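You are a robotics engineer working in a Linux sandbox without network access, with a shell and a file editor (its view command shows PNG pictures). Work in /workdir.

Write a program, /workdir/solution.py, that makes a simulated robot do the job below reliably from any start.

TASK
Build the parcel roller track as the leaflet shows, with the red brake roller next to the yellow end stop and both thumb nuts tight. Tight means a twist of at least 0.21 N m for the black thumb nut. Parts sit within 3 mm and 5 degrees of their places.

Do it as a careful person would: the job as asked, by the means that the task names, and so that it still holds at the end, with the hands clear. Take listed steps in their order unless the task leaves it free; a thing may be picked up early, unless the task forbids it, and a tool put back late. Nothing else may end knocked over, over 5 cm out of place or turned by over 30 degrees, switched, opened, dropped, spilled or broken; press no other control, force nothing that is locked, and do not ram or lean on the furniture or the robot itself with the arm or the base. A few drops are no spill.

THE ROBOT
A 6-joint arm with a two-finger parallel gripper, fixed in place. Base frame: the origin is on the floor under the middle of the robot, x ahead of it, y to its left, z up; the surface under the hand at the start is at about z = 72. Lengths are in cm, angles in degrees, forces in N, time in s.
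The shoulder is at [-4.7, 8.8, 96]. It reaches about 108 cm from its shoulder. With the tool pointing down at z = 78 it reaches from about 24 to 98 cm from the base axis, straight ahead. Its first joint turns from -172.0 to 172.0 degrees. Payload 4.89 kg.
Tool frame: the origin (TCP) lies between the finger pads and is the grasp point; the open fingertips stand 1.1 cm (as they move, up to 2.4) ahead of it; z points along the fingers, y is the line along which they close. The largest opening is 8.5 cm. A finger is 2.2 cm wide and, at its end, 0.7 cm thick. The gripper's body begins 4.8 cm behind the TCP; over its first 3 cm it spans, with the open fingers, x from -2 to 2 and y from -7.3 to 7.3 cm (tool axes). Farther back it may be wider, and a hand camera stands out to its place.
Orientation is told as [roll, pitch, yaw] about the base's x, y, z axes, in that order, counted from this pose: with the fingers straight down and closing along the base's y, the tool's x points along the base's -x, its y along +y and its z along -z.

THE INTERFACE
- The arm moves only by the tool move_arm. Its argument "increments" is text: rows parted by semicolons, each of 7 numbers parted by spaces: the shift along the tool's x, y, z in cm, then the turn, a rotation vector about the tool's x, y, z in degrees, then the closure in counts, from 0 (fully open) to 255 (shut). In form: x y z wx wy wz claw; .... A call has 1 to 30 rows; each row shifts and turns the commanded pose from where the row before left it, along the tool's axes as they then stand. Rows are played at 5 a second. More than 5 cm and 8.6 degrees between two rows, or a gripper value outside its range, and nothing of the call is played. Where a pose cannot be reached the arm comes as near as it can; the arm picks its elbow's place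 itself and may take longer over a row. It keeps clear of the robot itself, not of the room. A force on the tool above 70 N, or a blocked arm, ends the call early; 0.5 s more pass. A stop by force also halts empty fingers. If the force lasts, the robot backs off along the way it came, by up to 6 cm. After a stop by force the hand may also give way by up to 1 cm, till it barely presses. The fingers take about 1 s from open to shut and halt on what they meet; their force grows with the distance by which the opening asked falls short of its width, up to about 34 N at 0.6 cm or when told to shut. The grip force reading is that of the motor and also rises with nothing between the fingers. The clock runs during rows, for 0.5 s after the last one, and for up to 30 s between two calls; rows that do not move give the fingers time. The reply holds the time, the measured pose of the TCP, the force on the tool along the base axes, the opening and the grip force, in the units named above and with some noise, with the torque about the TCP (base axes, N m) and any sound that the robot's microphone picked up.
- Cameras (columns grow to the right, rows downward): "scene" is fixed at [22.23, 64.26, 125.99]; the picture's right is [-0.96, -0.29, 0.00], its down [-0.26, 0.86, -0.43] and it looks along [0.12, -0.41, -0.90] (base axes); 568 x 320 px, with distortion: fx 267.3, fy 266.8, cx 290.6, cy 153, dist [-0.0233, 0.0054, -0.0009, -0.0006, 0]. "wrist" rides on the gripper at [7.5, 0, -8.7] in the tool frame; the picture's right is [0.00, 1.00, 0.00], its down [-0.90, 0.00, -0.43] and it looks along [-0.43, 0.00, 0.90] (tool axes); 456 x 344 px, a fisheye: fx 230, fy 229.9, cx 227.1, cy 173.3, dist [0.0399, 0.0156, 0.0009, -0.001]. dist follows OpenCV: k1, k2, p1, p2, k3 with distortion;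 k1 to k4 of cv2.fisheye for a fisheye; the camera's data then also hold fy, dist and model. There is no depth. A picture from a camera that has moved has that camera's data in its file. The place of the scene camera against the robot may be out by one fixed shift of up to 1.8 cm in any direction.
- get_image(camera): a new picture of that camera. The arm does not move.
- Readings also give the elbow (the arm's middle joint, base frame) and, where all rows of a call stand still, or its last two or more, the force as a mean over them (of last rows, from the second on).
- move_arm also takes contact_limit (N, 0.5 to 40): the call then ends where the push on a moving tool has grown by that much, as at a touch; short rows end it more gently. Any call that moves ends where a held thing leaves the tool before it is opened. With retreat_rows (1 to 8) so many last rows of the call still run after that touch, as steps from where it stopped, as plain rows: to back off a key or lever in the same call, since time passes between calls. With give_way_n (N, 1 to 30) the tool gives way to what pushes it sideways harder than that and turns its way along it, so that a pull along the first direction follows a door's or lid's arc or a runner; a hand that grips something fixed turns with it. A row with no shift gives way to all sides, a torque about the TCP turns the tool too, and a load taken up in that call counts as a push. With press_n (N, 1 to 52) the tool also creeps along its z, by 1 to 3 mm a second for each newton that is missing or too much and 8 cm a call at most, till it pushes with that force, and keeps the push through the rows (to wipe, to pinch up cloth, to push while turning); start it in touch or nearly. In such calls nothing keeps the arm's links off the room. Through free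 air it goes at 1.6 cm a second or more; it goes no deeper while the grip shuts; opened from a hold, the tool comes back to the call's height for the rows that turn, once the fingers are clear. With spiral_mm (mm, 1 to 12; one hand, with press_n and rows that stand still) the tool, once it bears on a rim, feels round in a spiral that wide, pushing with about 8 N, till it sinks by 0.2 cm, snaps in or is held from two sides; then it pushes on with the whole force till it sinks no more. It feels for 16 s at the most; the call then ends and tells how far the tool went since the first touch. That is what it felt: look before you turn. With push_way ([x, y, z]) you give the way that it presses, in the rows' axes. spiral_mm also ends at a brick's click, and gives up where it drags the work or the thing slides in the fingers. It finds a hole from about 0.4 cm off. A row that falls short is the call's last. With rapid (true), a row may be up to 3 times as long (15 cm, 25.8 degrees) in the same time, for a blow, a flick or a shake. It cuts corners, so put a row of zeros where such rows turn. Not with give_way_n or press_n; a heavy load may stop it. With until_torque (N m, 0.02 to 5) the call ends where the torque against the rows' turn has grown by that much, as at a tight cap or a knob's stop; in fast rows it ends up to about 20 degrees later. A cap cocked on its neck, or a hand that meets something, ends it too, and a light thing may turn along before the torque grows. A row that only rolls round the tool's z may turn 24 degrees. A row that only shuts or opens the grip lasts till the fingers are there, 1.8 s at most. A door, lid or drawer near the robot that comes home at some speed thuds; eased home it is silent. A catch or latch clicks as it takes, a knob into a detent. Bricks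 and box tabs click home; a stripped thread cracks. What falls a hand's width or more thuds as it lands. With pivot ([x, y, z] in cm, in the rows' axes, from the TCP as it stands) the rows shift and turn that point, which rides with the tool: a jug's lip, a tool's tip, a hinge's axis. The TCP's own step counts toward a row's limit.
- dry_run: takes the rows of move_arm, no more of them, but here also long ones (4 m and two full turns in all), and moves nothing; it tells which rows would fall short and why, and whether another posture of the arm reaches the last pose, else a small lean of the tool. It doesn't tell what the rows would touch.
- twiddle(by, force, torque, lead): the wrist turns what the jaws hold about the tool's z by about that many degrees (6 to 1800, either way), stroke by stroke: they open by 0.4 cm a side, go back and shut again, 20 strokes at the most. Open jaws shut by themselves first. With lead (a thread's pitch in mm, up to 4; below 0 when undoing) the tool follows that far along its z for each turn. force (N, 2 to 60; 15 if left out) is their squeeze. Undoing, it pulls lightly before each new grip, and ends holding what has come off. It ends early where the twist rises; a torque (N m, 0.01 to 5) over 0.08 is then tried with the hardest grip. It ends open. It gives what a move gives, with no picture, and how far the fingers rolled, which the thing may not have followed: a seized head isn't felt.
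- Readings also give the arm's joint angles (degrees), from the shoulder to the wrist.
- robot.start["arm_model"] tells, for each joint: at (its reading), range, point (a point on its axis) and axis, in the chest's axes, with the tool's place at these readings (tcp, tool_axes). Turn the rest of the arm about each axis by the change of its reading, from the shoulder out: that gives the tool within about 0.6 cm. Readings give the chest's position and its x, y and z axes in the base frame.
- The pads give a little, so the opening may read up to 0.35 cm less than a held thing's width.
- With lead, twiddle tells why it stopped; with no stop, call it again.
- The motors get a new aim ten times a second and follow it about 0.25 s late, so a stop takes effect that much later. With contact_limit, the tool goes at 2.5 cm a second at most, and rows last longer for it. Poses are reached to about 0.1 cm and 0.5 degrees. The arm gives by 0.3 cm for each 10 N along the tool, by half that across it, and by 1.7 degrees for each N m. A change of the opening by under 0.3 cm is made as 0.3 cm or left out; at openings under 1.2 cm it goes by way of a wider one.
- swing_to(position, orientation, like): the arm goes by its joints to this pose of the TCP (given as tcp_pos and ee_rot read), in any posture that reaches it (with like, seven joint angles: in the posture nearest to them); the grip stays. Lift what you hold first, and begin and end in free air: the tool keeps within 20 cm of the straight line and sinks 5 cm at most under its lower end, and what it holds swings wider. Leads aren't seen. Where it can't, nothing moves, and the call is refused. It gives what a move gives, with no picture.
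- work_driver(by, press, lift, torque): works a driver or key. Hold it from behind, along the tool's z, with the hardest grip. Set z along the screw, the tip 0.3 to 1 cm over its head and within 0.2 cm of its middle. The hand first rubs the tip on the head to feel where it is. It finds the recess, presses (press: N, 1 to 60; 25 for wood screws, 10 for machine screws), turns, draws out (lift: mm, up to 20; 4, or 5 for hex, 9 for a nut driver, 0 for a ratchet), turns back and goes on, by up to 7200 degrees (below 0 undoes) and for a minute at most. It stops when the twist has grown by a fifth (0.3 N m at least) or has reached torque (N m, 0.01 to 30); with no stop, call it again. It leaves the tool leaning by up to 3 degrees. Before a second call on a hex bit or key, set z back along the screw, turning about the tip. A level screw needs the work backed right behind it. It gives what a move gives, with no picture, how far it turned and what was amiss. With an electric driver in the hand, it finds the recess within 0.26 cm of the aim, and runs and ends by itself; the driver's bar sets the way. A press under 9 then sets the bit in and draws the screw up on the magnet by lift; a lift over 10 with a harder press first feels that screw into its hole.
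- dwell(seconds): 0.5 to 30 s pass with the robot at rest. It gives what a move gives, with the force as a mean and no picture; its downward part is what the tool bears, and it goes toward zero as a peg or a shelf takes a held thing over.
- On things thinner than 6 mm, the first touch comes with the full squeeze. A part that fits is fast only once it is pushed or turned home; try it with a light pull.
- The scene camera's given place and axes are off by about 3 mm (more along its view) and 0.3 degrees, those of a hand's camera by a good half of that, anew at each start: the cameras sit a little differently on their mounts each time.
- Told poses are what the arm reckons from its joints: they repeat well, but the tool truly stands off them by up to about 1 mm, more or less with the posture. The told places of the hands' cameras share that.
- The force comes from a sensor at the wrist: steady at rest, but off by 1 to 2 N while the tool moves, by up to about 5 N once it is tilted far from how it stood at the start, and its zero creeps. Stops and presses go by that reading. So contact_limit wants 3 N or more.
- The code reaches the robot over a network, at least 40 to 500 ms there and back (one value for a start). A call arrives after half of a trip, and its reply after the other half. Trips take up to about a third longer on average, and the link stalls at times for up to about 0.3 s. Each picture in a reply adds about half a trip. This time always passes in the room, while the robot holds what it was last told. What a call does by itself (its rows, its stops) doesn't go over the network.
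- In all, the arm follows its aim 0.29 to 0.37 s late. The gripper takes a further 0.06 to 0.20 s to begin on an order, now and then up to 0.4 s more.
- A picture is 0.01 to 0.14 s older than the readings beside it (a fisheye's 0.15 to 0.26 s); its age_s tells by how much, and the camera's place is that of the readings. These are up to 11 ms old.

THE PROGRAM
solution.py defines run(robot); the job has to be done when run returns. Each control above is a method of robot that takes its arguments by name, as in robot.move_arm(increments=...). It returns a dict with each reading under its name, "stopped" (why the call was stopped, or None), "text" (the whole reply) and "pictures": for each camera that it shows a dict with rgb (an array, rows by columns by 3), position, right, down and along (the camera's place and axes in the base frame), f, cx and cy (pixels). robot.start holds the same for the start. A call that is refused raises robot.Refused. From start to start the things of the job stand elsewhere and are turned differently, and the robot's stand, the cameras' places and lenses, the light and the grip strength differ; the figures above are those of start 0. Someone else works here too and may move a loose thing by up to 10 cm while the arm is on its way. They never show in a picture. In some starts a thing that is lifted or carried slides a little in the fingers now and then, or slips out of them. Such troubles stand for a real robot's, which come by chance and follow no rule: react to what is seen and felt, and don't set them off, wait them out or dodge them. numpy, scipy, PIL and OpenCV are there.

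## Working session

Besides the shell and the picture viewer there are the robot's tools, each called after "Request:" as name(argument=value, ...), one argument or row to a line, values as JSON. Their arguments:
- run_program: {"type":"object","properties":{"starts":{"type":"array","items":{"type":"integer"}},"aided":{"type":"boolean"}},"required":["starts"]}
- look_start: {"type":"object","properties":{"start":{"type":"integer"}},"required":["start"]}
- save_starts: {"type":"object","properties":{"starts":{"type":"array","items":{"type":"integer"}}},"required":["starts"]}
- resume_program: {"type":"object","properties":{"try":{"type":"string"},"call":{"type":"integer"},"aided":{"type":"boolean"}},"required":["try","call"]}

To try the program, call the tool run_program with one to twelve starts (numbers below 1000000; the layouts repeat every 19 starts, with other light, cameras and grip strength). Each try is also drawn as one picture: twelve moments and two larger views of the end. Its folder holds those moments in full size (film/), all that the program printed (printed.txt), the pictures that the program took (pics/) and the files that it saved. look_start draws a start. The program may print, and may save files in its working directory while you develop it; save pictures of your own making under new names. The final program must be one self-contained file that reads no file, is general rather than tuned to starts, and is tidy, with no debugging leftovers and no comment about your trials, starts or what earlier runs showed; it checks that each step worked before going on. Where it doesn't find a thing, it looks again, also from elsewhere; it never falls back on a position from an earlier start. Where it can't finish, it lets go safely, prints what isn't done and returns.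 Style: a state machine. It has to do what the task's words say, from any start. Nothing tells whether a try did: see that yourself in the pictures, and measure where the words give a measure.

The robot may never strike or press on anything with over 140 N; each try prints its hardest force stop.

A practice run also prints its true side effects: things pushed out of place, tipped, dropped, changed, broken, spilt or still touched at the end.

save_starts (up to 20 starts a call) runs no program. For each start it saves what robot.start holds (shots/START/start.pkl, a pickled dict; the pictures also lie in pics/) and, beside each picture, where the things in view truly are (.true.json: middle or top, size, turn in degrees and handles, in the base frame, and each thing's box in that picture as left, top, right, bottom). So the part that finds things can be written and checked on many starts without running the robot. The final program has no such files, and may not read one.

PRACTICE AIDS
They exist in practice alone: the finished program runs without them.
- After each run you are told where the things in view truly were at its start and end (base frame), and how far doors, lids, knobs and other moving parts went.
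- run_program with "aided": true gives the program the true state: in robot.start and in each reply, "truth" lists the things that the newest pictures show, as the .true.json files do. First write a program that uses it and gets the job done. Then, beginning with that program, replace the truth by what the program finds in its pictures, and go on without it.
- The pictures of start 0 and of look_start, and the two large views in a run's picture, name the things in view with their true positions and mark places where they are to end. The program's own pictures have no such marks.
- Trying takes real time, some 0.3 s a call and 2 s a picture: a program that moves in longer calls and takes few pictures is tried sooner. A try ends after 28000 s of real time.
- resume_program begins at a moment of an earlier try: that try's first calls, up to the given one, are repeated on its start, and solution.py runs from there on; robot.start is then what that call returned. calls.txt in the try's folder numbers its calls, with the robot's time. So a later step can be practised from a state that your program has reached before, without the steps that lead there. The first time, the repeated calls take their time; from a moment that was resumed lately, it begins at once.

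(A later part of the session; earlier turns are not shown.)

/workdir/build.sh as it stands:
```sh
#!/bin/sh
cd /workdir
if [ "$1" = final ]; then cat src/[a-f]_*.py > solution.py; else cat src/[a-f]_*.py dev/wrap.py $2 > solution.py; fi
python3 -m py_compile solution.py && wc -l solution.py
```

```bash
cd /workdir && sed -n 290,560p src/f_task.py; cat dev/wrap.py dev/drop.py dev/ev.sh dev/ed.py dev/show.py
```

```text
            return False
        self.travel(grasp.pose.backed(5), grasp.opening)
        view = self.look()
        self.views = views + [view]
        heights = thing.pose.p[2] + np.arange(-1.2, 1.3, 0.2)
        shape, pose = settle(self.views, sought, thing.pose, views[0].eye, 0.6, heights)
        self.part = identify([view], shape, pose, self.seated() + [(FRAME, self.frame)])
        return self.part.name == thing.name and self.part.rating > DOUBTFUL

    # ---- the states

    def find_frame(self):
        for guess in self.frame_guesses():
            height = SURVEY_HEIGHT if guess is self.frame else OVERVIEW_HEIGHT
            self.travel(*self.within_reach(Pose.tool(guess.p + height * Z, self.facing(guess.p, guess.yaw + 90))))
            views = [self.look()]
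            seen = max((self.fit_frame(views, pose) for _, pose in guess_frame(views, guess.p, 12, 0.5, 4, self.filled)),
                       key=lambda thing: thing.rating)
            if seen.rating > LIKELY:
                self.frame = seen.pose
                return State.CALIBRATE if self.mount is None else State.CARRY if self.held else State.CHOOSE
        return State.GIVE_UP

    def calibrate(self):
        """Works out the frame's exact pose, and with it how the camera sits on the hand."""
        yaw, views = self.facing(self.frame.p, self.frame.yaw + 90), []
        for place, turned, lean in CALIBRATION_VIEWS:
            self.travel(*self.within_reach(Pose.tool(self.frame.to_world(place), yaw + turned, lean)))
            views.append(self.look())
        fit = fit_shape(views, FRAME, self.frame, LEVEL_ANY_HEIGHT, reaches=(8, 6, 5, 4, 3, 2, 2, 1.5), mount=np.zeros(6))
        if rate(views, FRAME, fit.pose) < LIKELY or min(rate([view], FRAME, fit.pose) for view in views) < DOUBTFUL:
            return State.FIND_FRAME
        self.frame, self.mount, self.white = fit.pose, fit.mount, np.median([view.white for view in views], axis=0)
        return State.CHOOSE

    def choose(self):
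        if not self.unfinished():
            return State.INSPECT
        self.seat = self.unfinished()[0]
        self.tries[self.seat] += 1
        if self.tries[self.seat] > MAX_TRIES:
            return State.GIVE_UP
        return State.TIGHTEN if self.seat in self.filled else State.FIND_PART

    def find_part(self):
        shape = self.seat.shape
        if shape is not ROLLER and self.tries[self.seat] > 1:
            self.nut_shape = TUMBLED_NUT
        sought = self.nut_shape if shape is NUT else shape
        for centre in self.lookouts():
            views = self.survey(centre)
            if not self.track_frame(views):
                return State.FIND_FRAME
            self.neighbours = [thing for kind in ((STOP, NUT) if shape is STOP else (sought,))
                               for thing in find_things(views, kind, centre, SURVEY_RADIUS, self.seated())]
            for thing in sorted(filter(self.worth_a_look, self.neighbours), key=self.priority)[:3]:
                if self.look_closely(thing, sought, views):
                    if not self.seat_of(self.part):
                        return State.PICK
                    self.filled.add(self.seat_of(self.part))
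                    self.last_seen.pop(shape, None)
                    return State.CHOOSE
                self.ruled_out.append(thing.pose.p)
                if thing.rating > SURE:
                    self.last_seen[shape] = thing.pose.p
                    return State.CHOOSE
        self.ruled_out = []
        self.tries[self.seat] += MAX_TRIES // 3
        return State.CHOOSE

    def worth_a_look(self, thing):
        """Whether this may be the part wanted, at a place where such a part can lie."""
        x, y, z = self.frame.to_local(thing.pose.p)
        by_frame = abs(x) < RAIL_END + thing.shape.half and abs(y) < RAIL_OUT + thing.shape.half
        among_rollers = thing.name == THUMB_NUT and by_frame and x < SHELF_START
        needed = SURE if among_rollers or (z > thing.shape.lowest + 4.6 and not by_frame) else DOUBTFUL + 0.07
        return (thing.name == self.seat.name and thing.rating > needed
                and not any(np.linalg.norm(thing.pose.p - place) < 1 for place in self.ruled_out))

    def priority(self, thing):
        """Clearly seen things come first; of those, what lies on top of others or nearest to the frame."""
        place = self.frame.to_local(thing.pose.p)
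        return max(LIKELY - thing.rating, 0), np.hypot(place[0], place[1]) - 15 * max(place[2] - 3.3, 0)

    def pick(self):
        grasp = self.plan_grasp(self.part)
        self.last_seen[self.seat.shape] = self.part.pose.p
        if grasp is None:
            return State.CHOOSE
        self.travel(grasp.pose.backed(4), grasp.opening)
        if self.lower(grasp.pose, step=0.8, force=6):
            self.go(self.arm.aim.backed(0.15))
        self.arm.play([np.zeros(6)])
        depth, planned = (pose.to_local(self.part.pose.p)[2] for pose in (self.arm.pose, grasp.pose))
        if depth < max(HANDLING[self.part.shape].loosest, planned + 0.3) and self.close_on_part():
            self.ruled_out, self.misses = [], 0
            self.first_places.setdefault(self.seat.shape, self.part.pose)
            rest = self.things_beside(self.part)
            self.last_seen = {shape: np.mean([pose.p for other, pose in rest if other is shape], axis=0) for shape, _ in rest}
            return State.CARRY
        self.failed_grasps.append(grasp.pose)
        self.arm.grip(grasp.opening)
        self.go(self.arm.aim.backed(4), step=2)
        return State.CHOOSE

    def close_on_part(self):
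        """Shuts the fingers if the part still lies between them; returns whether they hold it."""
        shape, view = self.part.shape, self.look()
        pose = fit_shape(self.views + [view], shape, self.part.pose, ANY_POSE[shape], reaches=(3, 2, 2)).pose
        if fit_shape([view], shape, pose, np.full(6, 0.05), [(FRAME, self.frame)], reaches=(2,)).support < PART_SUPPORT:
            return False
        self.arm.grip(0)
        if abs(self.arm.opening - HANDLING[shape].width) < 0.35:
            self.held = squeezed(self.arm.pose, pose)
        return bool(self.held)

    def carry(self):
        if self.part.shape is not self.seat.shape:
            return State.TOPPLE_STOP if self.seat.shape is STOP else State.TOPPLE_NUT
        self.bring_over(self.seat_pose(self.seat))
        return State.INSERT

    def insert(self):
        view = self.look()
        self.measure_hold(view)
        if not self.track_frame([view]):
            return State.FIND_FRAME
        home, hover = self.tool_for(self.seat_pose(self.seat)), self.arm.aim.p[2]
        if self.keep_hold(self.arm.align(home.at_height(hover))):
            raise Blocked
        self.lower(self.arm.aim.at_height(home.p[2] - 0.6), step=0.3, force=5)
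        for options in ({}, {"spiral_mm": 3}):
            if self.astray() and self.seat.shape is not ROLLER:
                self.keep_hold(self.arm.press(8, **options))
        if self.astray():
            self.measure_hold(self.look())
        if self.astray():
            self.misses += 1
            self.go(self.arm.aim.at_height(hover), step=1, rest=3)
            return State.CARRY if self.misses < 3 else State.PUT_BACK
        self.let_go()
        return State.CHECK

    def astray(self):
        """Whether the held part has stopped too high over its seat, or too far aside, to be let go."""
        offset = (self.arm.pose @ self.held).p - self.seat_pose(self.seat).p
        return offset[2] > HANDLING[self.seat.shape].let_go or np.hypot(*offset[:2]) > 0.9

    def check(self):
        views = [self.look()]
        if self.track_frame(views) and self.seen_in(views, self.seat):
            self.filled.add(self.seat)
        else:
            self.reopen(self.seat)
        return State.CHOOSE

    def tighten(self):
        nut = self.see_nut()
        if nut is None:
            return State.CHOOSE
        grip = self.arm.aim.at_height(nut.pose.p[2] + 1.9).shifted((self.seat_pose(self.seat).p - self.arm.aim.p) * [1, 1, 0])
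        self.arm.align(grip.at_height(self.arm.aim.p[2]))
        if self.lower(self.arm.aim.at_height(grip.p[2]), step=0.8, force=6):
            raise Blocked
        for _ in range(5):
            stopped = self.arm.twiddle(by=1800, force=15, torque=TIGHT_TORQUE, lead=THREAD_PITCH_MM)
            if stopped:
                break
        self.let_go()
        nut = self.see_nut()
        if nut and "torque" in (stopped or "") and nut.pose.p[2] - self.seat_pose(self.seat).p[2] < NUT_TRAVEL / 2:
            self.tight.add(self.seat)
        return State.CHOOSE

    def see_nut(self):
        """The nut on its stud; if it isn't there, it has to be looked for."""
        views = self.look_over(self.seat)
        nut = self.seen_in(views, self.seat) if self.track_frame(views) else None
        if nut is None:
            self.reopen(self.seat)
        return nut

    def topple_stop(self):
        """Leans a tipped stop past its balance across the rollers, so that it settles with its holes upright."""
        height = SEATS[0].place[2] + ROLLER_RADIUS + STOP_HALF[0]
        rest = self.frame @ Pose.upright([(SLOTS[1] + SLOTS[2]) / 2, 0, height], 90)
        self.bring_over(rest)
        self.measure_hold(self.look())
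        part, towards_robot = self.arm.aim @ self.held, -np.sign(self.frame.to_local(np.zeros(3))[1])
        leaning = Pose(part.p, turn(self.frame.R[:, 0], towards_robot * TOPPLE_ANGLE) @ part.R)
        self.go(leaning @ self.held.inverse(), step=1)
        return self.set_down_leaning(rest.p[2])

    def topple_nut(self):
        """Sets a nut down where the stop lay, turned towards collar down as far as the hand can lean."""
        place = self.first_places.get(STOP, self.part.pose).p * [1, 1, 0] + (self.bench_z + TRAVEL_HEIGHT) * Z
        axis = self.held.R[:, 2]
        pitch = np.clip(wrap(np.degrees(np.arctan2(axis[0], -axis[2])) - 90) + 90, -26, TOPPLE_ANGLE)
        for by in (0, -10, 10, -20, 20, -30, 30, -45, 45):
            yaw = self.facing(place, self.frame.yaw + 90) + 180 * (pitch > 0) + by
            way = [Pose.tool(place, yaw, share * pitch) @ Pose.upright(-self.held.p) for share in (0, 0.5, 1)]
            if abs(wrap(yaw - self.arm.bearing(place))) < 162 and all(map(self.arm.reaches, way + [way[-1].shifted(-14 * Z)])):
                self.go(self.arm.aim.shifted(2.5 * Z), step=1, rest=0, contact_limit=20)
                self.travel(way[-1])
                return self.set_down_leaning(self.bench_z + NUT_HALF)
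        return State.PUT_BACK

    def set_down_leaning(self, height):
        self.lower(self.arm.aim.shifted((height - (self.arm.aim @ self.held).p[2]) * Z), step=0.4, force=5)
        self.go(self.arm.aim.shifted(0.15 * Z))
        self.held, self.last_seen[self.seat.shape] = None, self.arm.pose.p
        self.arm.grip(RELEASE_OPENING - 0.5)
        self.go(self.arm.aim.backed(6), step=0.8)
        return State.CHOOSE

    def put_back(self):
        """Sets the held part down where it was taken from; a nut, where there is room."""
        self.misses += 1
        if self.seat.shape is NUT and self.misses < 5:
            return State.TOPPLE_NUT
        if self.misses < 6:
            self.bring_over(self.part.pose)
        self.lower(self.arm.aim.shifted((self.bench_z - (self.arm.aim @ self.held).p[2]) * Z), step=0.4, force=5)
        self.last_seen[self.seat.shape] = self.arm.pose.p
        self.let_go()
        return State.CHOOSE

    def inspect(self):
        """Looks the whole track over; a part that it doesn't show in its seat gets a second, closer look."""
        views = self.survey(self.frame.p)
        if not self.track_frame(views):
            return State.FIND_FRAME
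        for seat in SEATS:
            if not (self.seen_in(views, seat) or self.seen_in(self.look_over(seat), seat)):
                self.reopen(seat)
        self.travel(self.arm.aim.at_height(self.bench_z + SURVEY_HEIGHT))
        return State.CHOOSE if self.unfinished() else State.DONE

    def give_up(self):
        for _ in range(6):
            if self.held:
                self.step(State.PUT_BACK)
        self.arm.move(self.arm.aim.at_height(max(self.arm.aim.p[2], self.bench_z + SURVEY_HEIGHT)), step=2)
        left = Counter(f"{seat.name} to {'tighten' if seat in self.filled else 'fit'}" for seat in self.unfinished())
        print("Not done:", ", ".join(f"{count} x {task}" for task, count in left.items()) or "the last inspection")


def run(robot):
    builder, state = Builder(robot), State.FIND_FRAME
    for _ in range(MAX_STEPS):
        state = builder.step(state)
        if state is State.DONE:
            print("Done: the track is built and both thumb nuts are tight.")
            return
        if state is State.GIVE_UP:
            break
    builder.give_up()


# ---- development wrapper (not part of the final program)
import pickle as _pickle
_run = run
TAG = ['']; _truth = {}
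_log = open('log.txt', 'w'); _print = print
def print(*a, **k):
    _print(*a, file=_log, flush=True)
    if str(a[0]).startswith(('Not done', 'Done')): _print(' '.join(map(str, a))[:110])
class _Spy:
    def __init__(s, robot):
        s.r = robot; s.start = robot.start; s.Refused = robot.Refused; s.n = 0; s.last = robot.start; s.k = 0
    def __getattr__(s, name):
        f = getattr(s.r, name)
        def call(**k):
            try: r = f(**k)
            except s.Refused as e:
                print('EVENT refused', e); raise
            s.n += 1
            if name == 'get_image':
                d = dict(r['pictures'][k['camera']]); d['truth'] = r.get('truth'); d['reading'] = {a: b for a, b in s.last.items() if a not in ('pictures', 'truth', 'arm_model')}; d['tag'] = TAG[0]; d['camera'] = k['camera']
                _truth['t'] = r.get('truth') or []
                b = _truth.get('b'); d['mount'], d['white'], d['frame'] = b.mount, b.white, b.frame and tuple(b.frame)
                _pickle.dump(d, open('v%03d.pkl' % s.n, 'wb')); print('   [%d] pic %s' % (s.n, TAG[0]))
            elif name != 'dry_run':
                s.last = r
                known = ('t:','tcp_pos','ee_rot','contact_force','ft_torque','width','gripper_force','joint','elbow','chest','mean force')
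                extra = [l[:160] for l in r['text'].split('\n') if not l.startswith(known)]
                print('   [%d] %s t=%s %s %s F%s T%s w%s' % (s.n, name[:4], r['t'], r['tcp_pos'], r['ee_rot'], r.get('mean force', r['contact_force']), r['ft_torque'], r['width']), {a: b for a, b in k.items() if a != 'increments'} or '', extra or '')
            return r
        return call
def _err(name, p):
    ts = [t for t in _truth.get('t', []) if t['name'].endswith(name.split()[-1])]
    if not ts: return ''
    t = min(ts, key=lambda t: np.linalg.norm(t['centre'] - p)); return 'err%s tilt%d' % ((p - t['centre']).round(1), t['tilt'])
def _show(t):
    b = _truth['b']
    return t and '%s %.2f %s y%.0f t%.0f %s' % ('TIPPED' if t.shape is TIPPED_STOP else t.name[:5], t.rating, b.frame.to_local(t.pose.p).round(2), wrap(t.pose.yaw - b.frame.yaw, 180), angle_between(t.pose.R[:, 2], Z), _err(t.name, t.pose.p))
def _after(owner, name, report):
    f = owner[name] if isinstance(owner, dict) else getattr(owner, name)
    def g(*a, **k):
        r = f(*a, **k); report(r, *a, **k); return r
    owner.__setitem__(name, g) if isinstance(owner, dict) else setattr(owner, name, g)
_last = {}
_after(globals(), 'fit_shape', lambda r, *a, **k: _last.update(fit=r))
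_after(globals(), 'best_fit', lambda r, *a, **k: _last.update(best=r))
_after(globals(), 'identify', lambda r, *a, **k: _last.update(thing=r))
_after(globals(), 'find_things', lambda r, *a, **k: print('  FOUND', *['\n      ' + _show(t) for t in r]))
_after(Builder, 'fit_frame', lambda r, *a: _last.setdefault('frames', []).append(r.rating))
_after(Builder, 'track_frame', lambda r, b, v: print('  track' if r else 'EVENT frame lost', '%.2f' % rate(v, b.frame_with(b.frame)[0], b.frame, b.frame_with(b.frame)[1]), '%.2f' % max(_last.pop('frames', [-1])), b.frame.p.round(2), round(b.frame.yaw, 2)))
_after(Builder, 'find_frame', lambda r, b: print('  frames', np.round(_last.pop('frames', []), 2)))
_after(Builder, 'measure_hold', lambda r, b, v: print('  hold %.2f' % _last['best'].support, b.part.name[:5], b.held.p.round(2), 'pitch %.1f' % angle_between(b.held.R[:, 2], -Z), _err(b.part.name, (b.arm.pose @ b.held).p)))
_after(Builder, 'seen_in', lambda r, b, v, s: print('  seen' if r else 'EVENT unseen', _show(_last['thing'])))
_after(Builder, 'look_closely', lambda r, b, t, s, v: print('  close' if r else 'EVENT unconfirmed', _show(b.part)))
_after(Builder, 'close_on_part', lambda r, b: print('  grip' if r else 'EVENT no grip', '%.2f' % _last['fit'].support, b.arm.opening))
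_after(Builder, 'astray', lambda r, b: print('  gap', ((b.arm.pose @ b.held).p - b.seat_pose(b.seat).p).round(2)))
_after(Builder, 'back_off', lambda r, b: print('EVENT BLOCKED'))
_after(Builder, 'plan_grasp', lambda r, b, t: print('  grasp', r and (r.pose.to_local(t.pose.p).round(2), r.pose.tool_angles().round(0), r.opening)))
_after(Builder, 'calibrate', lambda r, b: print('CAL', b.frame.p.round(2), round(b.frame.yaw, 2), b.mount is not None and (b.mount[:3].round(2), np.degrees(b.mount[3:]).round(2))))
_step = Builder.step
_USUAL = set('FIND_FRAME>CALIBRATE CALIBRATE>CHOOSE CHOOSE>FIND_PART FIND_PART>PICK PICK>CARRY CARRY>INSERT INSERT>CHECK CHECK>CHOOSE CHOOSE>TIGHTEN TIGHTEN>CHOOSE CHOOSE>INSPECT INSPECT>DONE'.split())
def _logged(b, state):
    _truth['b'] = b; TAG[0] = state.name + ' ' + (b.seat.name if b.seat else ''); print('STATE', TAG[0], b.seat and b.seat.place)
    r = _step(b, state)
    if state.name + '>' + r.name not in _USUAL: print('EVENT', state.name + '>' + r.name, b.seat and b.seat.name, (b.arm.reading.get('stopped') or '')[:40])
    return r
Builder.step = _logged
def run(robot):
    _run(_Spy(robot))

# ---- forced drops (development only)
MAX_TRIES = 20
_DROPS = {STEEL_ROLLER: 1, BRAKE_ROLLER: 1, END_STOP: 3, THUMB_NUT: 1}
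_play = Arm.play; _rng = {}
def _dropping(arm, rows, **options):
    b = _truth.get('b')
    if b and TAG[0].startswith('CARRY') and b.held and not options and len(rows) > 5 and _DROPS[b.seat.name] > 0:
        rng = _rng.setdefault('r', np.random.default_rng(int(abs(b.frame.p[0] * 1e4))))
        if b.seat.shape is not ROLLER or b.seat.name == BRAKE_ROLLER or rng.random() < 0.4:
            _DROPS[b.seat.name] -= 1
            k = int(rng.integers(0, min(len(rows) - 3, 26)))
            wide = arm.counts(arm.opening + 0.7)
            text = "; ".join(" ".join(f"{v:.4f}" for v in row) + f" {arm.claw if i < k else wide}" for i, row in enumerate(rows[:k + 4]))
            arm.reading = arm.robot.move_arm(increments=text); arm.claw = wide
            arm.reading = dict(arm.reading, stopped='forced: left the tool')
            return 'forced: left the tool'
    return _play(arm, rows, **options)
Arm.play = _dropping
#!/bin/sh
for r in "$@"; do echo "== $r"; grep -E '^EVENT|^Not done|^Done' $r/log.txt | sed 's/^EVENT //; s/stopped in row //; s/: the held thing left.*/ SLIP/; s/forced: left the tool/DROP/; s/>CHOOSE//; s/steel roller/S/; s/red brake roller/R/; s/end stop/stop/; s/thumb nut/nut/; s/: the track is built.*//' | sed 's/^unconfirmed.*/unconf/' | uniq -c | sed 's/^ *1 //; s/^ *//' | cut -c1-75 | tr '\n' '|'; echo; done
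class Ed:
    def __init__(s,p): s.p=p; s.s=open(p).read()
    def rep(s,a,b):
        assert s.s.count(a)==1,(s.s.count(a),a)
        s.s=s.s.replace(a,b); open(s.p,'w').write(s.s)
    def between(s,a,b,new):
        i=s.s.index(a); j=s.s.index(b,i+1) if b else len(s.s); s.s=s.s[:i]+new+s.s[j:]; open(s.p,'w').write(s.s)
import sys; sys.path.insert(0,'dev'); from data import *
ims=[]
for a in sys.argv[1:]:
    r,n=a.split(':'); r=glob.glob('runs/*'+r)[-1]
    for k in n.split(','):
        f=[f for f in sorted(glob.glob(r+'/v*.pkl')) if int(f[-7:-4])>=int(k)][0]
        im=pickle.load(open(f,'rb'))['rgb'].copy(); cv2.putText(im,f[-7:-4],(5,15),0,.5,(255,255,0)); ims.append(im)
montage(ims,min(3,len(ims)),'tmp/m.png',1.0)
```

```bash
cd /workdir && cp -r src src_bak21 && ./build.sh final
```

```text
1594 solution.py
```

Request:
run_program(
  starts=[300,301,302,303],
)

```text
start 300: the program ran to its end; ended at 759 s after 220 calls; force stops 0; side effects: none; picture: runs/022_start300/film.png
truly, at the start (base frame, cm): roller track frame middle [35.7, 54.3, 76.8], turned 1.0 degrees; steel track roller middle [-10.9, 46.7, 74.8], turned 7.0 degrees; steel track roller middle [0.2, 48.1, 74.8], turned 7.0 degrees; steel track roller middle [5.8, 48.8, 74.8], turned 7.0 degrees; steel track roller middle [11.3, 49.5, 74.8], turned 7.0 degrees; red brake roller middle [-5.3, 47.4, 74.8], turned 7.0 degrees; yellow end stop middle [58.0, 50.0, 73.8], turned 0.0 degrees; black thumb nut middle [65.0, 46.0, 73.2], turned -90.0 degrees; black thumb nut middle [65.0, 54.0, 73.2], turned -90.0 degrees; roller cradle middle [0.2, 48.1, 73.8], turned 7.0 degrees
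truly, at the end (base frame, cm): roller track frame middle [35.7, 54.3, 76.8], turned 1.0 degrees; steel track roller middle [22.5, 53.9, 75.8], turned 1.0 degrees; steel track roller middle [27.7, 54.2, 75.8], turned 1.0 degrees; steel track roller middle [32.9, 54.3, 75.8], turned 1.0 degrees; steel track roller middle [38.1, 54.4, 75.8], turned 1.0 degrees; red brake roller middle [43.3, 54.5, 75.8], turned 1.0 degrees; yellow end stop middle [49.6, 54.5, 78.4], turned 1.0 degrees; black thumb nut middle [49.5, 59.5, 80.6], turned -59.0 degrees; black thumb nut middle [49.7, 49.5, 80.6], turned -60.0 degrees; roller track leaflet middle [39.1, 81.0, 85.3], turned 8.0 degrees; roller cradle middle [0.2, 48.1, 73.8], turned 7.0 degrees; end stop tray middle [61.5, 50.0, 72.4], turned 0.0 degrees
Done: the track is built and both thumb nuts are tight.

start 301: the program ran to its end; ended at 727 s after 218 calls; force stops 0; side effects: none; picture: runs/022_start301/film.png
truly, at the start (base frame, cm): roller track frame middle [43.6, 67.8, 76.8], turned -1.0 degrees; steel track roller middle [-1.3, 67.5, 74.8], turned 1.0 degrees; steel track roller middle [9.9, 67.7, 74.8], turned 1.0 degrees; steel track roller middle [15.5, 67.7, 74.8], turned 1.0 degrees; steel track roller middle [21.1, 67.8, 74.8], turned 1.0 degrees; red brake roller middle [4.3, 67.6, 74.8], turned 1.0 degrees; yellow end stop middle [66.5, 66.5, 73.8], turned 3.0 degrees; black thumb nut middle [73.7, 63.0, 73.2], turned -87.0 degrees; black thumb nut middle [73.2, 70.9, 73.2], turned -87.0 degrees
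truly, at the end (base frame, cm): roller track frame middle [43.6, 67.8, 76.8], turned -1.0 degrees; steel track roller middle [30.4, 68.1, 75.8], turned -1.0 degrees; steel track roller middle [35.7, 68.1, 75.8], turned -1.0 degrees; steel track roller middle [40.8, 67.8, 75.8], turned -1.0 degrees; steel track roller middle [46.0, 67.8, 75.8], turned -1.0 degrees; red brake roller middle [51.2, 67.6, 75.8], turned -1.0 degrees; yellow end stop middle [57.5, 67.6, 78.4], turned -1.0 degrees; black thumb nut middle [57.6, 72.5, 80.6], turned -60.0 degrees; black thumb nut middle [57.4, 62.5, 80.6], turned -62.0 degrees; roller track leaflet middle [53.7, 90.3, 85.3], turned 3.0 degrees; roller cradle middle [9.9, 67.7, 73.8], turned 1.0 degrees; end stop tray middle [70.0, 66.7, 72.4], turned 3.0 degrees
Done: the track is built and both thumb nuts are tight.

start 302: the program ran to its end; ended at 748 s after 235 calls; force stops 0; side effects: none; picture: runs/022_start302/film.png
truly, at the start (base frame, cm): roller track frame middle [34.6, 51.9, 76.8], turned 5.0 degrees; steel track roller middle [-12.3, 58.8, 74.8], turned -1.0 degrees; steel track roller middle [-1.1, 58.6, 74.8], turned -1.0 degrees; steel track roller middle [4.5, 58.5, 74.8], turned -1.0 degrees; steel track roller middle [10.1, 58.4, 74.8], turned -1.0 degrees; red brake roller middle [-6.7, 58.7, 74.8], turned -1.0 degrees; yellow end stop middle [58.6, 53.7, 73.8], turned 1.0 degrees; black thumb nut middle [65.6, 49.9, 73.2], turned -89.0 degrees; black thumb nut middle [65.5, 57.9, 73.2], turned -89.0 degrees
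truly, at the end (base frame, cm): roller track frame middle [34.6, 51.9, 76.8], turned 5.0 degrees; steel track roller middle [21.4, 50.8, 75.8], turned 5.0 degrees; steel track roller middle [26.6, 51.3, 75.8], turned 5.0 degrees; steel track roller middle [31.8, 51.7, 75.8], turned 5.0 degrees; steel track roller middle [37.0, 52.1, 75.8], turned 5.0 degrees; red brake roller middle [42.1, 52.6, 75.8], turned 5.0 degrees; yellow end stop middle [48.4, 53.1, 78.4], turned 4.0 degrees; black thumb nut middle [48.8, 48.1, 80.6], turned -58.0 degrees; black thumb nut middle [48.0, 58.1, 80.6], turned -57.0 degrees; roller track leaflet middle [44.0, 82.2, 85.3], turned -16.0 degrees; roller cradle middle [-1.1, 58.6, 73.8], turned -1.0 degrees; end stop tray middle [62.1, 53.8, 72.4], turned 1.0 degrees
Done: the track is built and both thumb nuts are tight.

start 303: the program ran to its end; ended at 747 s after 223 calls; force stops 0; side effects: none; picture: runs/022_start303/film.png
truly, at the start (base frame, cm): roller track frame middle [38.9, 55.6, 76.8], turned -8.0 degrees; steel track roller middle [-5.3, 56.7, 74.8], turned 2.0 degrees; steel track roller middle [5.9, 57.1, 74.8], turned 2.0 degrees; steel track roller middle [11.5, 57.3, 74.8], turned 2.0 degrees; steel track roller middle [17.1, 57.5, 74.8], turned 2.0 degrees; red brake roller middle [0.3, 56.9, 74.8], turned 2.0 degrees; yellow end stop middle [62.1, 61.7, 73.8], turned -1.0 degrees; black thumb nut middle [69.1, 57.6, 73.2], turned -91.0 degrees; black thumb nut middle [69.1, 65.6, 73.2], turned -91.0 degrees; roller cradle middle [5.9, 57.1, 73.8], turned 2.0 degrees
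truly, at the end (base frame, cm): roller track frame middle [38.9, 55.6, 76.8], turned -8.0 degrees; steel track roller middle [25.7, 57.3, 75.8], turned -8.0 degrees; steel track roller middle [30.9, 56.8, 75.8], turned -8.0 degrees; steel track roller middle [36.1, 56.1, 75.8], turned -8.0 degrees; steel track roller middle [41.2, 55.3, 75.8], turned -8.0 degrees; red brake roller middle [46.4, 54.6, 75.8], turned -8.0 degrees; yellow end stop middle [52.6, 53.7, 78.4], turned -8.0 degrees; black thumb nut middle [51.9, 48.7, 80.6], turned -67.0 degrees; black thumb nut middle [53.3, 58.6, 80.6], turned -71.0 degrees; roller track leaflet middle [41.6, 86.6, 85.3], turned -3.0 degrees; roller cradle middle [5.9, 57.1, 73.8], turned 2.0 degrees; end stop tray middle [65.7, 61.6, 72.4], turned -1.0 degrees
Done: the track is built and both thumb nuts are tight.
```

View /workdir/runs/022_start300/film.png

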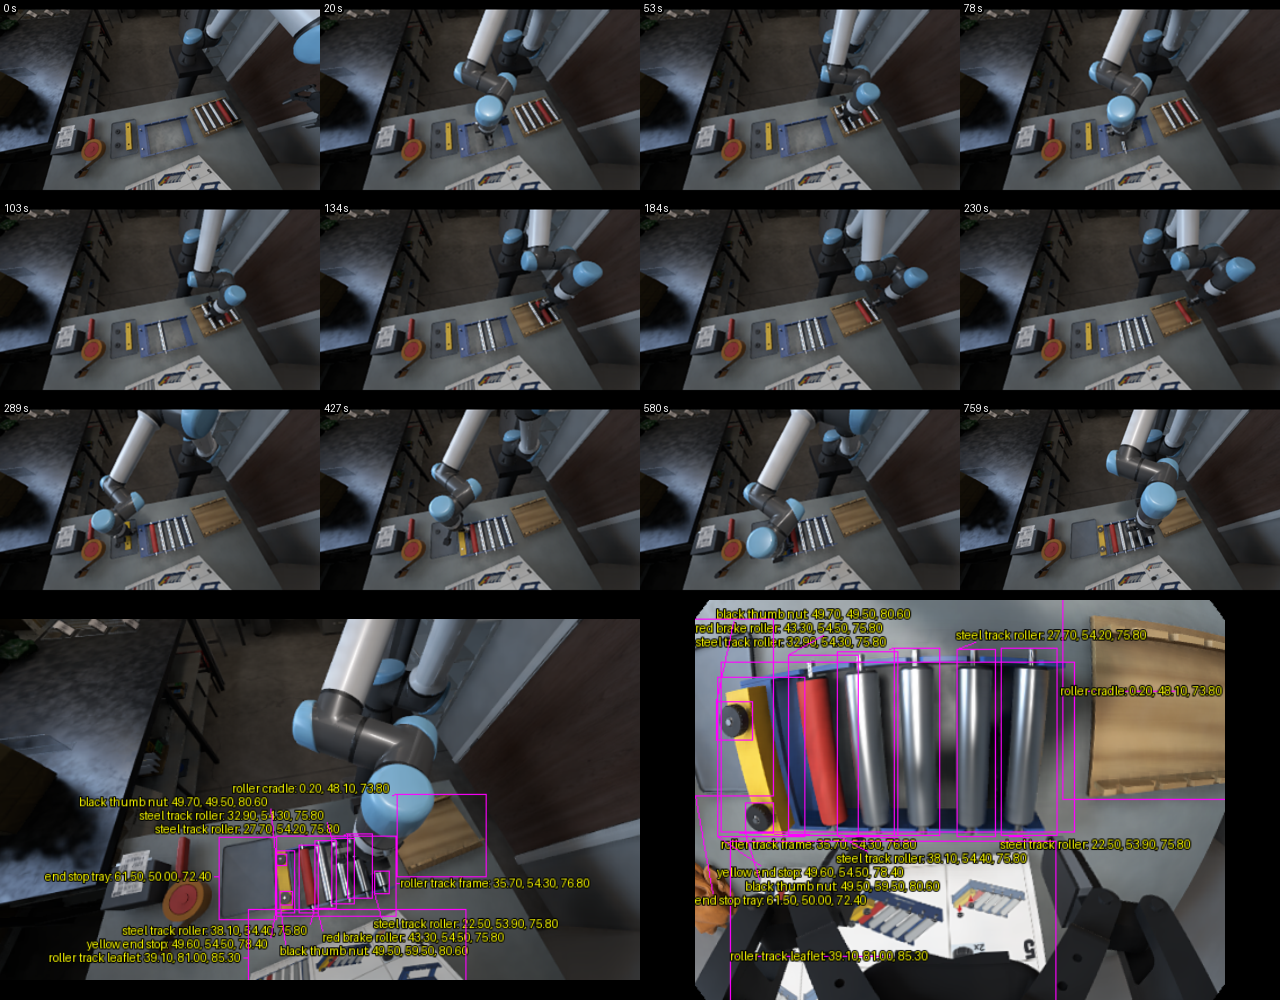

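```bash
cd /workdir && ls runs/022_start300 runs/022_start300/film; cat runs/022_start300/printed.txt | head; tail -25 runs/022_start300/calls.txt | cut -c1-200; ls start0/pics
```

```text
runs/022_start300:
calls.txt
film
film.png
pics
printed.txt
solution.py

runs/022_start300/film:
00_0s.png
01_20s.png
02_53s.png
03_78s.png
04_103s.png
05_134s.png
06_184s.png
07_230s.png
08_289s.png
09_427s.png
10_580s.png
11_759s.png
Done: the track is built and both thumb nuts are tight.
196 557.8 s move_arm
197 558.1 s get_image
198 559.8 s move_arm
199 561.4 s move_arm
200 563.6 s move_arm
201 566.9 s move_arm
202 568.9 s move_arm
203 571.0 s move_arm
204 571.3 s get_image
205 574.4 s move_arm
206 574.7 s get_image
207 577.5 s move_arm
208 580.5 s move_arm
209 650.3 s twiddle
210 715.9 s twiddle
211 742.4 s twiddle
212 743.6 s move_arm
213 745.7 s move_arm
214 750.7 s move_arm
215 751.0 s get_image
216 753.3 s move_arm
217 753.6 s get_image
218 756.1 s move_arm
219 756.4 s get_image
220 758.8 s move_arm
000_scene.json
000_scene.png
000_wrist.json
000_wrist.png
```

```bash
cd /workdir && cat tmp/g1.py; cat dev/data.py | head -40; sh dev/ev.sh runs/021*; grep -n -A14 'STATE PICK end stop' runs/021_start111/log.txt | tail -42 | cut -c1-210
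```

```text
import sys; sys.path.insert(0,'dev'); from data import *
load_src(g=globals())
F=Pose.upright([0,0,72]); obs=[(FRAME,F),(STOP,F@Pose.upright(STOP_PLACE)),(NUT,F@Pose.upright([13.9,-5,8.6]))]
for name,t,b in (('gap',Thing(THUMB_NUT,NUT,Pose.upright([18.65,-3.75,72.8]),1),0),('edge',Thing(THUMB_NUT,TUMBLED_NUT,Pose(np.array([16.5,-.75,73.3]),turn(Y,174)),1),45),('tray',Thing(THUMB_NUT,NUT,Pose.upright([29.5,-3.75,73.2]),1),45),('roller',Thing(STEEL_ROLLER,ROLLER,Pose.upright([-17.8,0,73.6]),1),90),('in frame',Thing(STEEL_ROLLER,ROLLER,Pose.upright([0,0,73.6]),1),90),('stop',Thing(END_STOP,STOP,Pose.upright([20,0,73.8]),1),45)):
    failed=[]; t0=time.time()
    for k in range(4):
        g=next(rated_grasps(t,b,obs,72,failed)); print(name,g.pose.to_local(t.pose.p).round(1),g.pose.tool_angles().round(0),g.opening,'risk %.1f'%grasp_risk(g,t,obs,72,[])); failed.append(g.pose)
    print('   %.1f s'%((time.time()-t0)/4))
import glob, pickle, re, os, sys, time
import numpy as np, cv2
def load_src(pattern='src/[a-e]_*.py', g=None):
    exec(compile(''.join(open(f).read() for f in sorted(glob.glob(pattern))),'solution','exec'), g)
def runs(pats=('runs/007*','runs/008*','runs/009*')):
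    for r in sorted(sum([glob.glob(p) for p in pats],[]), key=lambda r:int(r.split('start')[1])):
        f=r+'/log.txt' if os.path.exists(r+'/log.txt') else r+'/printed.txt'
        l=[l for l in open(f) if l.startswith('CAL')][0]
        v=[float(x) for x in re.findall(r'-?\d+\.?\d*',l.split('{')[0])]
        yield r, np.r_[v[6:9],np.radians(v[9:12])], v[:4]
def pics(r, tags=None):
    for f in sorted(glob.glob(r+'/v*.pkl')):
        d=pickle.load(open(f,'rb'))
        if tags is None or d['tag'].startswith(tags): d['file']=f; yield d
def montage(ims, cols, out, scale=1.0):
    ims=[cv2.resize(np.asarray(i,np.uint8),None,fx=scale,fy=scale,interpolation=cv2.INTER_AREA if scale<1 else cv2.INTER_CUBIC) for i in ims]
    h=max(i.shape[0] for i in ims); w=max(i.shape[1] for i in ims)
    M=np.zeros((h*((len(ims)+cols-1)//cols),w*cols,3),np.uint8)
    for k,i in enumerate(ims): M[k//cols*h:k//cols*h+i.shape[0],k%cols*w:k%cols*w+i.shape[1]]=i
    cv2.imwrite(out,M[...,::-1])
== runs/021_start105
CARRY S DROP|CARRY R DROP|CARRY stop DROP|CARRY>TOPPLE_STOP stop |TOPPLE_STOP stop |2 CARRY stop DROP|CARRY nut DROP|2 INSERT>CARRY nut |INSERT>PUT_BACK nut |PUT_BACK>TOPPLE_NUT nut |TOPPLE_NUT nut |Done|
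== runs/021_start109
CARRY S DROP|CARRY R DROP|17 PICK R |BLOCKED|2 PICK R |CHOOSE>GIVE_UP R |Not done: 1 x R to fit, 1 x stop to fit, 2 x nut to fit|
== runs/021_start110
CARRY S DROP|CARRY R DROP|3 CARRY stop DROP|CARRY nut DROP|Done|
== runs/021_start111
CARRY S DROP|CARRY R DROP|13 PICK R |CARRY R 10 SLIP|CARRY stop DROP|unconf|2 PICK stop |BLOCKED|PICK stop |BLOCKED|PICK stop |BLOCKED|PICK stop |BLOCKED|FIND_PART stop |PICK stop |BLOCKED|PICK stop |BLOCKED|FIND_PART stop |BLOCKED|FIND_PART stop |BLOCKED|FIND_PART stop |BLOCKED|FIND_PART stop |BLOCKED|FIND_PART stop |BLOCKED|PICK stop |BLOCKED|PICK stop |BLOCKED|PICK stop |BLOCKED|FIND_PART stop |BLOCKED|PICK stop |BLOCKED|FIND_PART stop |CHOOSE>GIVE_UP stop |Not done: 1 x stop to fit, 2 x nut to fit|
== runs/021_start112
CARRY S DROP|CARRY R DROP|3 CARRY stop DROP|CARRY>TOPPLE_STOP stop |TOPPLE_STOP stop |CARRY nut DROP|Done|
1656-   [802] move t=1803.3 [60.39, 71.14, 85.65] [0.0, -0.1, 89.4] F[0.5, 0.27, -0.75] T[-0.03, 0.07, -0.03] w4.64 {'contact_limit': 20} 
1657-EVENT BLOCKED
1658-EVENT PICK>CHOOSE end stop 
1659-STATE CHOOSE end stop (np.float64(13.9), np.float64(0.0), np.float64(6.4))
1660-STATE FIND_PART end stop (np.float64(13.9), np.float64(0.0), np.float64(6.4))
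1661-   [803] move t=1804.5 [60.39, 71.11, 86.94] [0.0, -0.2, 89.4] F[0.2, 0.0, -0.8] T[0.0, 0.01, -0.02] w4.64  
1662-   [804] move t=1806.7 [65.51, 66.52, 91.87] [-0.3, 0.1, 88.9] F[0.16, -0.1, -0.4] T[0.0, 0.0, -0.04] w8.51  
1663-   [805] pic FIND_PART end stop
1664-   [806] move t=1809.7 [52.52, 66.81, 91.9] [-0.3, 0.1, 88.9] F[0.15, -0.04, -0.46] T[0.04, 0.07, -0.02] w8.51  
1665-   [807] pic FIND_PART end stop
--
1741:STATE PICK end stop (np.float64(13.9), np.float64(0.0), np.float64(6.4))
1742-  grasp (array([-0.  ,  0.  ,  2.42]), array([  2., -26.,  89.]), 4.6)
1743-   [839] move t=1885.0 [60.57, 67.42, 87.06] [2.0, -1.8, 89.8] F[0.1, 0.0, -1.1] T[0.01, 0.0, -0.04] w4.64  
1744-   [840] move t=1886.8 [60.51, 64.41, 87.08] [1.9, -26.3, 89.2] F[0.9, 0.0, -1.9] T[0.1, 0.14, 0.05] w4.64  
1745-   [841] move t=1890.9 [60.55, 64.48, 80.5] [2.2, -26.1, 89.0] F[0.6, -0.1, -0.3] T[0.04, 0.1, 0.02] w4.64 {'contact_limit': 12} ["stopped in row 9: the force on the tool changed by as much as was asked; t
1746-   [842] move t=1893.1 [60.49, 64.5, 82.5] [2.1, -26.2, 89.1] F[0.4, -0.24, -1.99] T[0.16, 0.08, 0.01] w4.64 {'contact_limit': 20} 
1747-EVENT BLOCKED
1748-EVENT PICK>CHOOSE end stop 
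1749-STATE CHOOSE end stop (np.float64(13.9), np.float64(0.0), np.float64(6.4))
1750-STATE FIND_PART end stop (np.float64(13.9), np.float64(0.0), np.float64(6.4))
1751-   [843] move t=1894.5 [60.5, 64.51, 86.93] [2.1, -26.2, 89.1] F[0.7, 0.0, -1.9] T[0.11, 0.1, 0.03] w4.64  
1752-   [844] move t=1896.9 [65.46, 66.54, 91.93] [0.0, -0.2, 89.0] F[-0.34, -0.54, -0.4] T[0.01, -0.03, -0.06] w8.51  
1753-   [845] pic FIND_PART end stop
1754-   [846] move t=1899.8 [52.52, 66.76, 91.96] [0.0, -0.2, 89.0] F[-0.15, -0.14, -0.76] T[0.0, -0.03, -0.04] w8.51  
1755-   [847] pic FIND_PART end stop
--
1862:STATE PICK end stop (np.float64(13.9), np.float64(0.0), np.float64(6.4))
1863-  grasp (array([-0.  ,  0.  ,  2.42]), array([  2., -26.,  89.]), 4.6)
1864-   [891] move t=2002.3 [60.57, 67.29, 86.95] [1.8, -1.9, 89.9] F[0.2, -0.2, -0.9] T[0.03, 0.02, -0.04] w4.64  
1865-   [892] move t=2004.1 [60.54, 64.31, 87.03] [1.9, -26.1, 88.5] F[0.7, 0.2, -1.5] T[0.05, 0.1, 0.06] w4.64  
1866-   [893] move t=2008.2 [60.51, 64.43, 80.5] [2.2, -25.9, 88.3] F[2.4, 3.8, -0.2] T[0.08, 0.15, -0.06] w4.61 {'contact_limit': 12} ["stopped in row 8: the force on the tool changed by as much as was asked; 
1867-   [894] move t=2010.3 [60.48, 64.3, 82.47] [2.0, -26.0, 88.5] F[0.06, -0.02, -1.89] T[0.12, 0.0, 0.0] w4.64 {'contact_limit': 20} 
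1868-EVENT BLOCKED
1869-EVENT PICK>CHOOSE end stop 
1870-STATE CHOOSE end stop (np.float64(13.9), np.float64(0.0), np.float64(6.4))
1871-STATE FIND_PART end stop (np.float64(13.9), np.float64(0.0), np.float64(6.4))
1872-   [895] move t=2011.9 [60.48, 64.29, 87.01] [2.0, -26.0, 88.5] F[0.4, -0.1, -1.7] T[0.12, 0.07, 0.03] w4.64  
1873-   [896] move t=2014.3 [65.54, 66.45, 92.01] [0.2, -0.3, 88.9] F[-0.03, -0.68, -0.22] T[0.05, 0.02, -0.03] w8.51  
1874-   [897] pic FIND_PART end stop
1875-   [898] move t=2017.2 [52.56, 66.65, 91.99] [0.2, -0.4, 88.9] F[0.07, -0.2, -0.86] T[0.04, 0.07, -0.03] w8.51  
1876-   [899] pic FIND_PART end stop
```

```bash
cd /workdir && grep -nE '^CAL|  close|  grasp' runs/021_start111/log.txt | sed -n '1p;60,95p' | cut -c1-170; python3 dev/show.py 021_start111:843,895,899
```

```text
21:CAL [43.61 67.75 71.97] -1.1 (array([ 0.06,  0.08, -0.09]), array([-0.09,  0.08, -0.01]))
606:  close red b 0.70 [-17.52  -0.1    1.64] y1 t0 err[ 0.1 -0.   0. ] tilt140
608:  grasp (array([ 3.6 , -0.  ,  0.62]), array([-22., -24., 100.]), 3.9)
630:  grasp (array([-0. ,  0. ,  0.8]), array([-0., -0., 58.]), 4.6)
634:  close red b 0.72 [-20.74   4.56   2.43] y-31 t1 err[-0.   0.  -0.1] tilt71
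636:  grasp (array([0. , 0. , 0.8]), array([-0., -1., 58.]), 4.6)
676:  grasp (array([0. , 0. , 1.3]), array([-1., -1., 94.]), 4.6)
680:  close end s 0.94 [22.92 -0.81  1.84] y5 t1 err[0. 0. 0.] tilt0
682:  grasp (array([-0. , -0. ,  1.3]), array([-1., -0., 94.]), 4.6)
706:  grasp (array([-0.  ,  0.  ,  1.82]), array([ 44., -19.,  71.]), 4.6)
788:  grasp (array([-0. ,  0. ,  1.9]), array([ 2., -1., 90.]), 4.6)
792:  close end s 0.68 [16.72 -0.23  1.39] y1 t2 err[-0.1  0.  -0. ] tilt0
794:  grasp (array([-0. ,  0. ,  1.9]), array([ 2., -0., 90.]), 4.6)
883:  grasp (array([ 1.3, -0. ,  1.3]), array([ 2., -2., 90.]), 4.6)
887:  close end s 0.68 [16.74 -0.26  1.41] y1 t1 err[-0. -0. -0.] tilt0
889:  grasp (array([ 2.6, -0. ,  1.9]), array([ 1., -0., 90.]), 4.6)
922:  grasp (array([-0. ,  0. ,  2.3]), array([ 40., -16.,  77.]), 3.9)
926:  close end s 0.78 [16.73 -0.27  1.42] y1 t1 err[-0.1 -0.  -0. ] tilt0
928:  grasp (array([-4. ,  0. ,  1.9]), array([ 1.,  0., 90.]), 4.6)
958:  grasp (array([-2.6,  0. ,  1.9]), array([ 1., -0., 90.]), 4.6)
962:  close end s 0.63 [16.75 -0.24  1.39] y1 t1 err[-0. -0. -0.] tilt0
964:  grasp (array([-4. ,  0. ,  1.9]), array([ 1., -0., 90.]), 4.6)
994:  grasp (array([-2.6,  0. ,  1.9]), array([ 1.,  0., 90.]), 4.6)
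998:  close end s 0.69 [16.74 -0.26  1.4 ] y1 t1 err[-0.1 -0.  -0. ] tilt0
1000:  grasp (array([-4. ,  0. ,  1.9]), array([ 1., -0., 90.]), 4.6)
1088:  grasp (array([ 4. , -0. ,  1.3]), array([ 2., -1., 90.]), 4.6)
1172:  grasp (array([-0. ,  0. ,  1.3]), array([ 2., -1., 89.]), 4.6)
1176:  close end s 0.67 [16.72 -0.28  1.42] y1 t2 err[-0.1 -0.  -0. ] tilt0
1178:  grasp (array([-2.6,  0. ,  1.9]), array([ 2., -0., 89.]), 4.6)
1268:  grasp (array([-0. ,  0. ,  1.3]), array([ 2., -2., 89.]), 4.6)
1272:  close end s 0.67 [16.71 -0.27  1.42] y1 t2 err[-0.1 -0.  -0. ] tilt0
1274:  grasp (array([-0.  ,  0.  ,  2.42]), array([  2., -26.,  88.]), 4.6)
1304:  grasp (array([-4. ,  0. ,  1.9]), array([ 1., -0., 90.]), 4.6)
1392:  grasp (array([-4. ,  0. ,  1.9]), array([ 2., -1., 90.]), 4.6)
1421:  grasp (array([-4. ,  0. ,  1.9]), array([ 1., -0., 90.]), 4.6)
1507:  grasp (array([ 4. , -0. ,  1.3]), array([ 2., -2., 90.]), 4.6)
1536:  grasp (array([-4. ,  0. ,  1.9]), array([ 1., -0., 90.]), 4.6)
```

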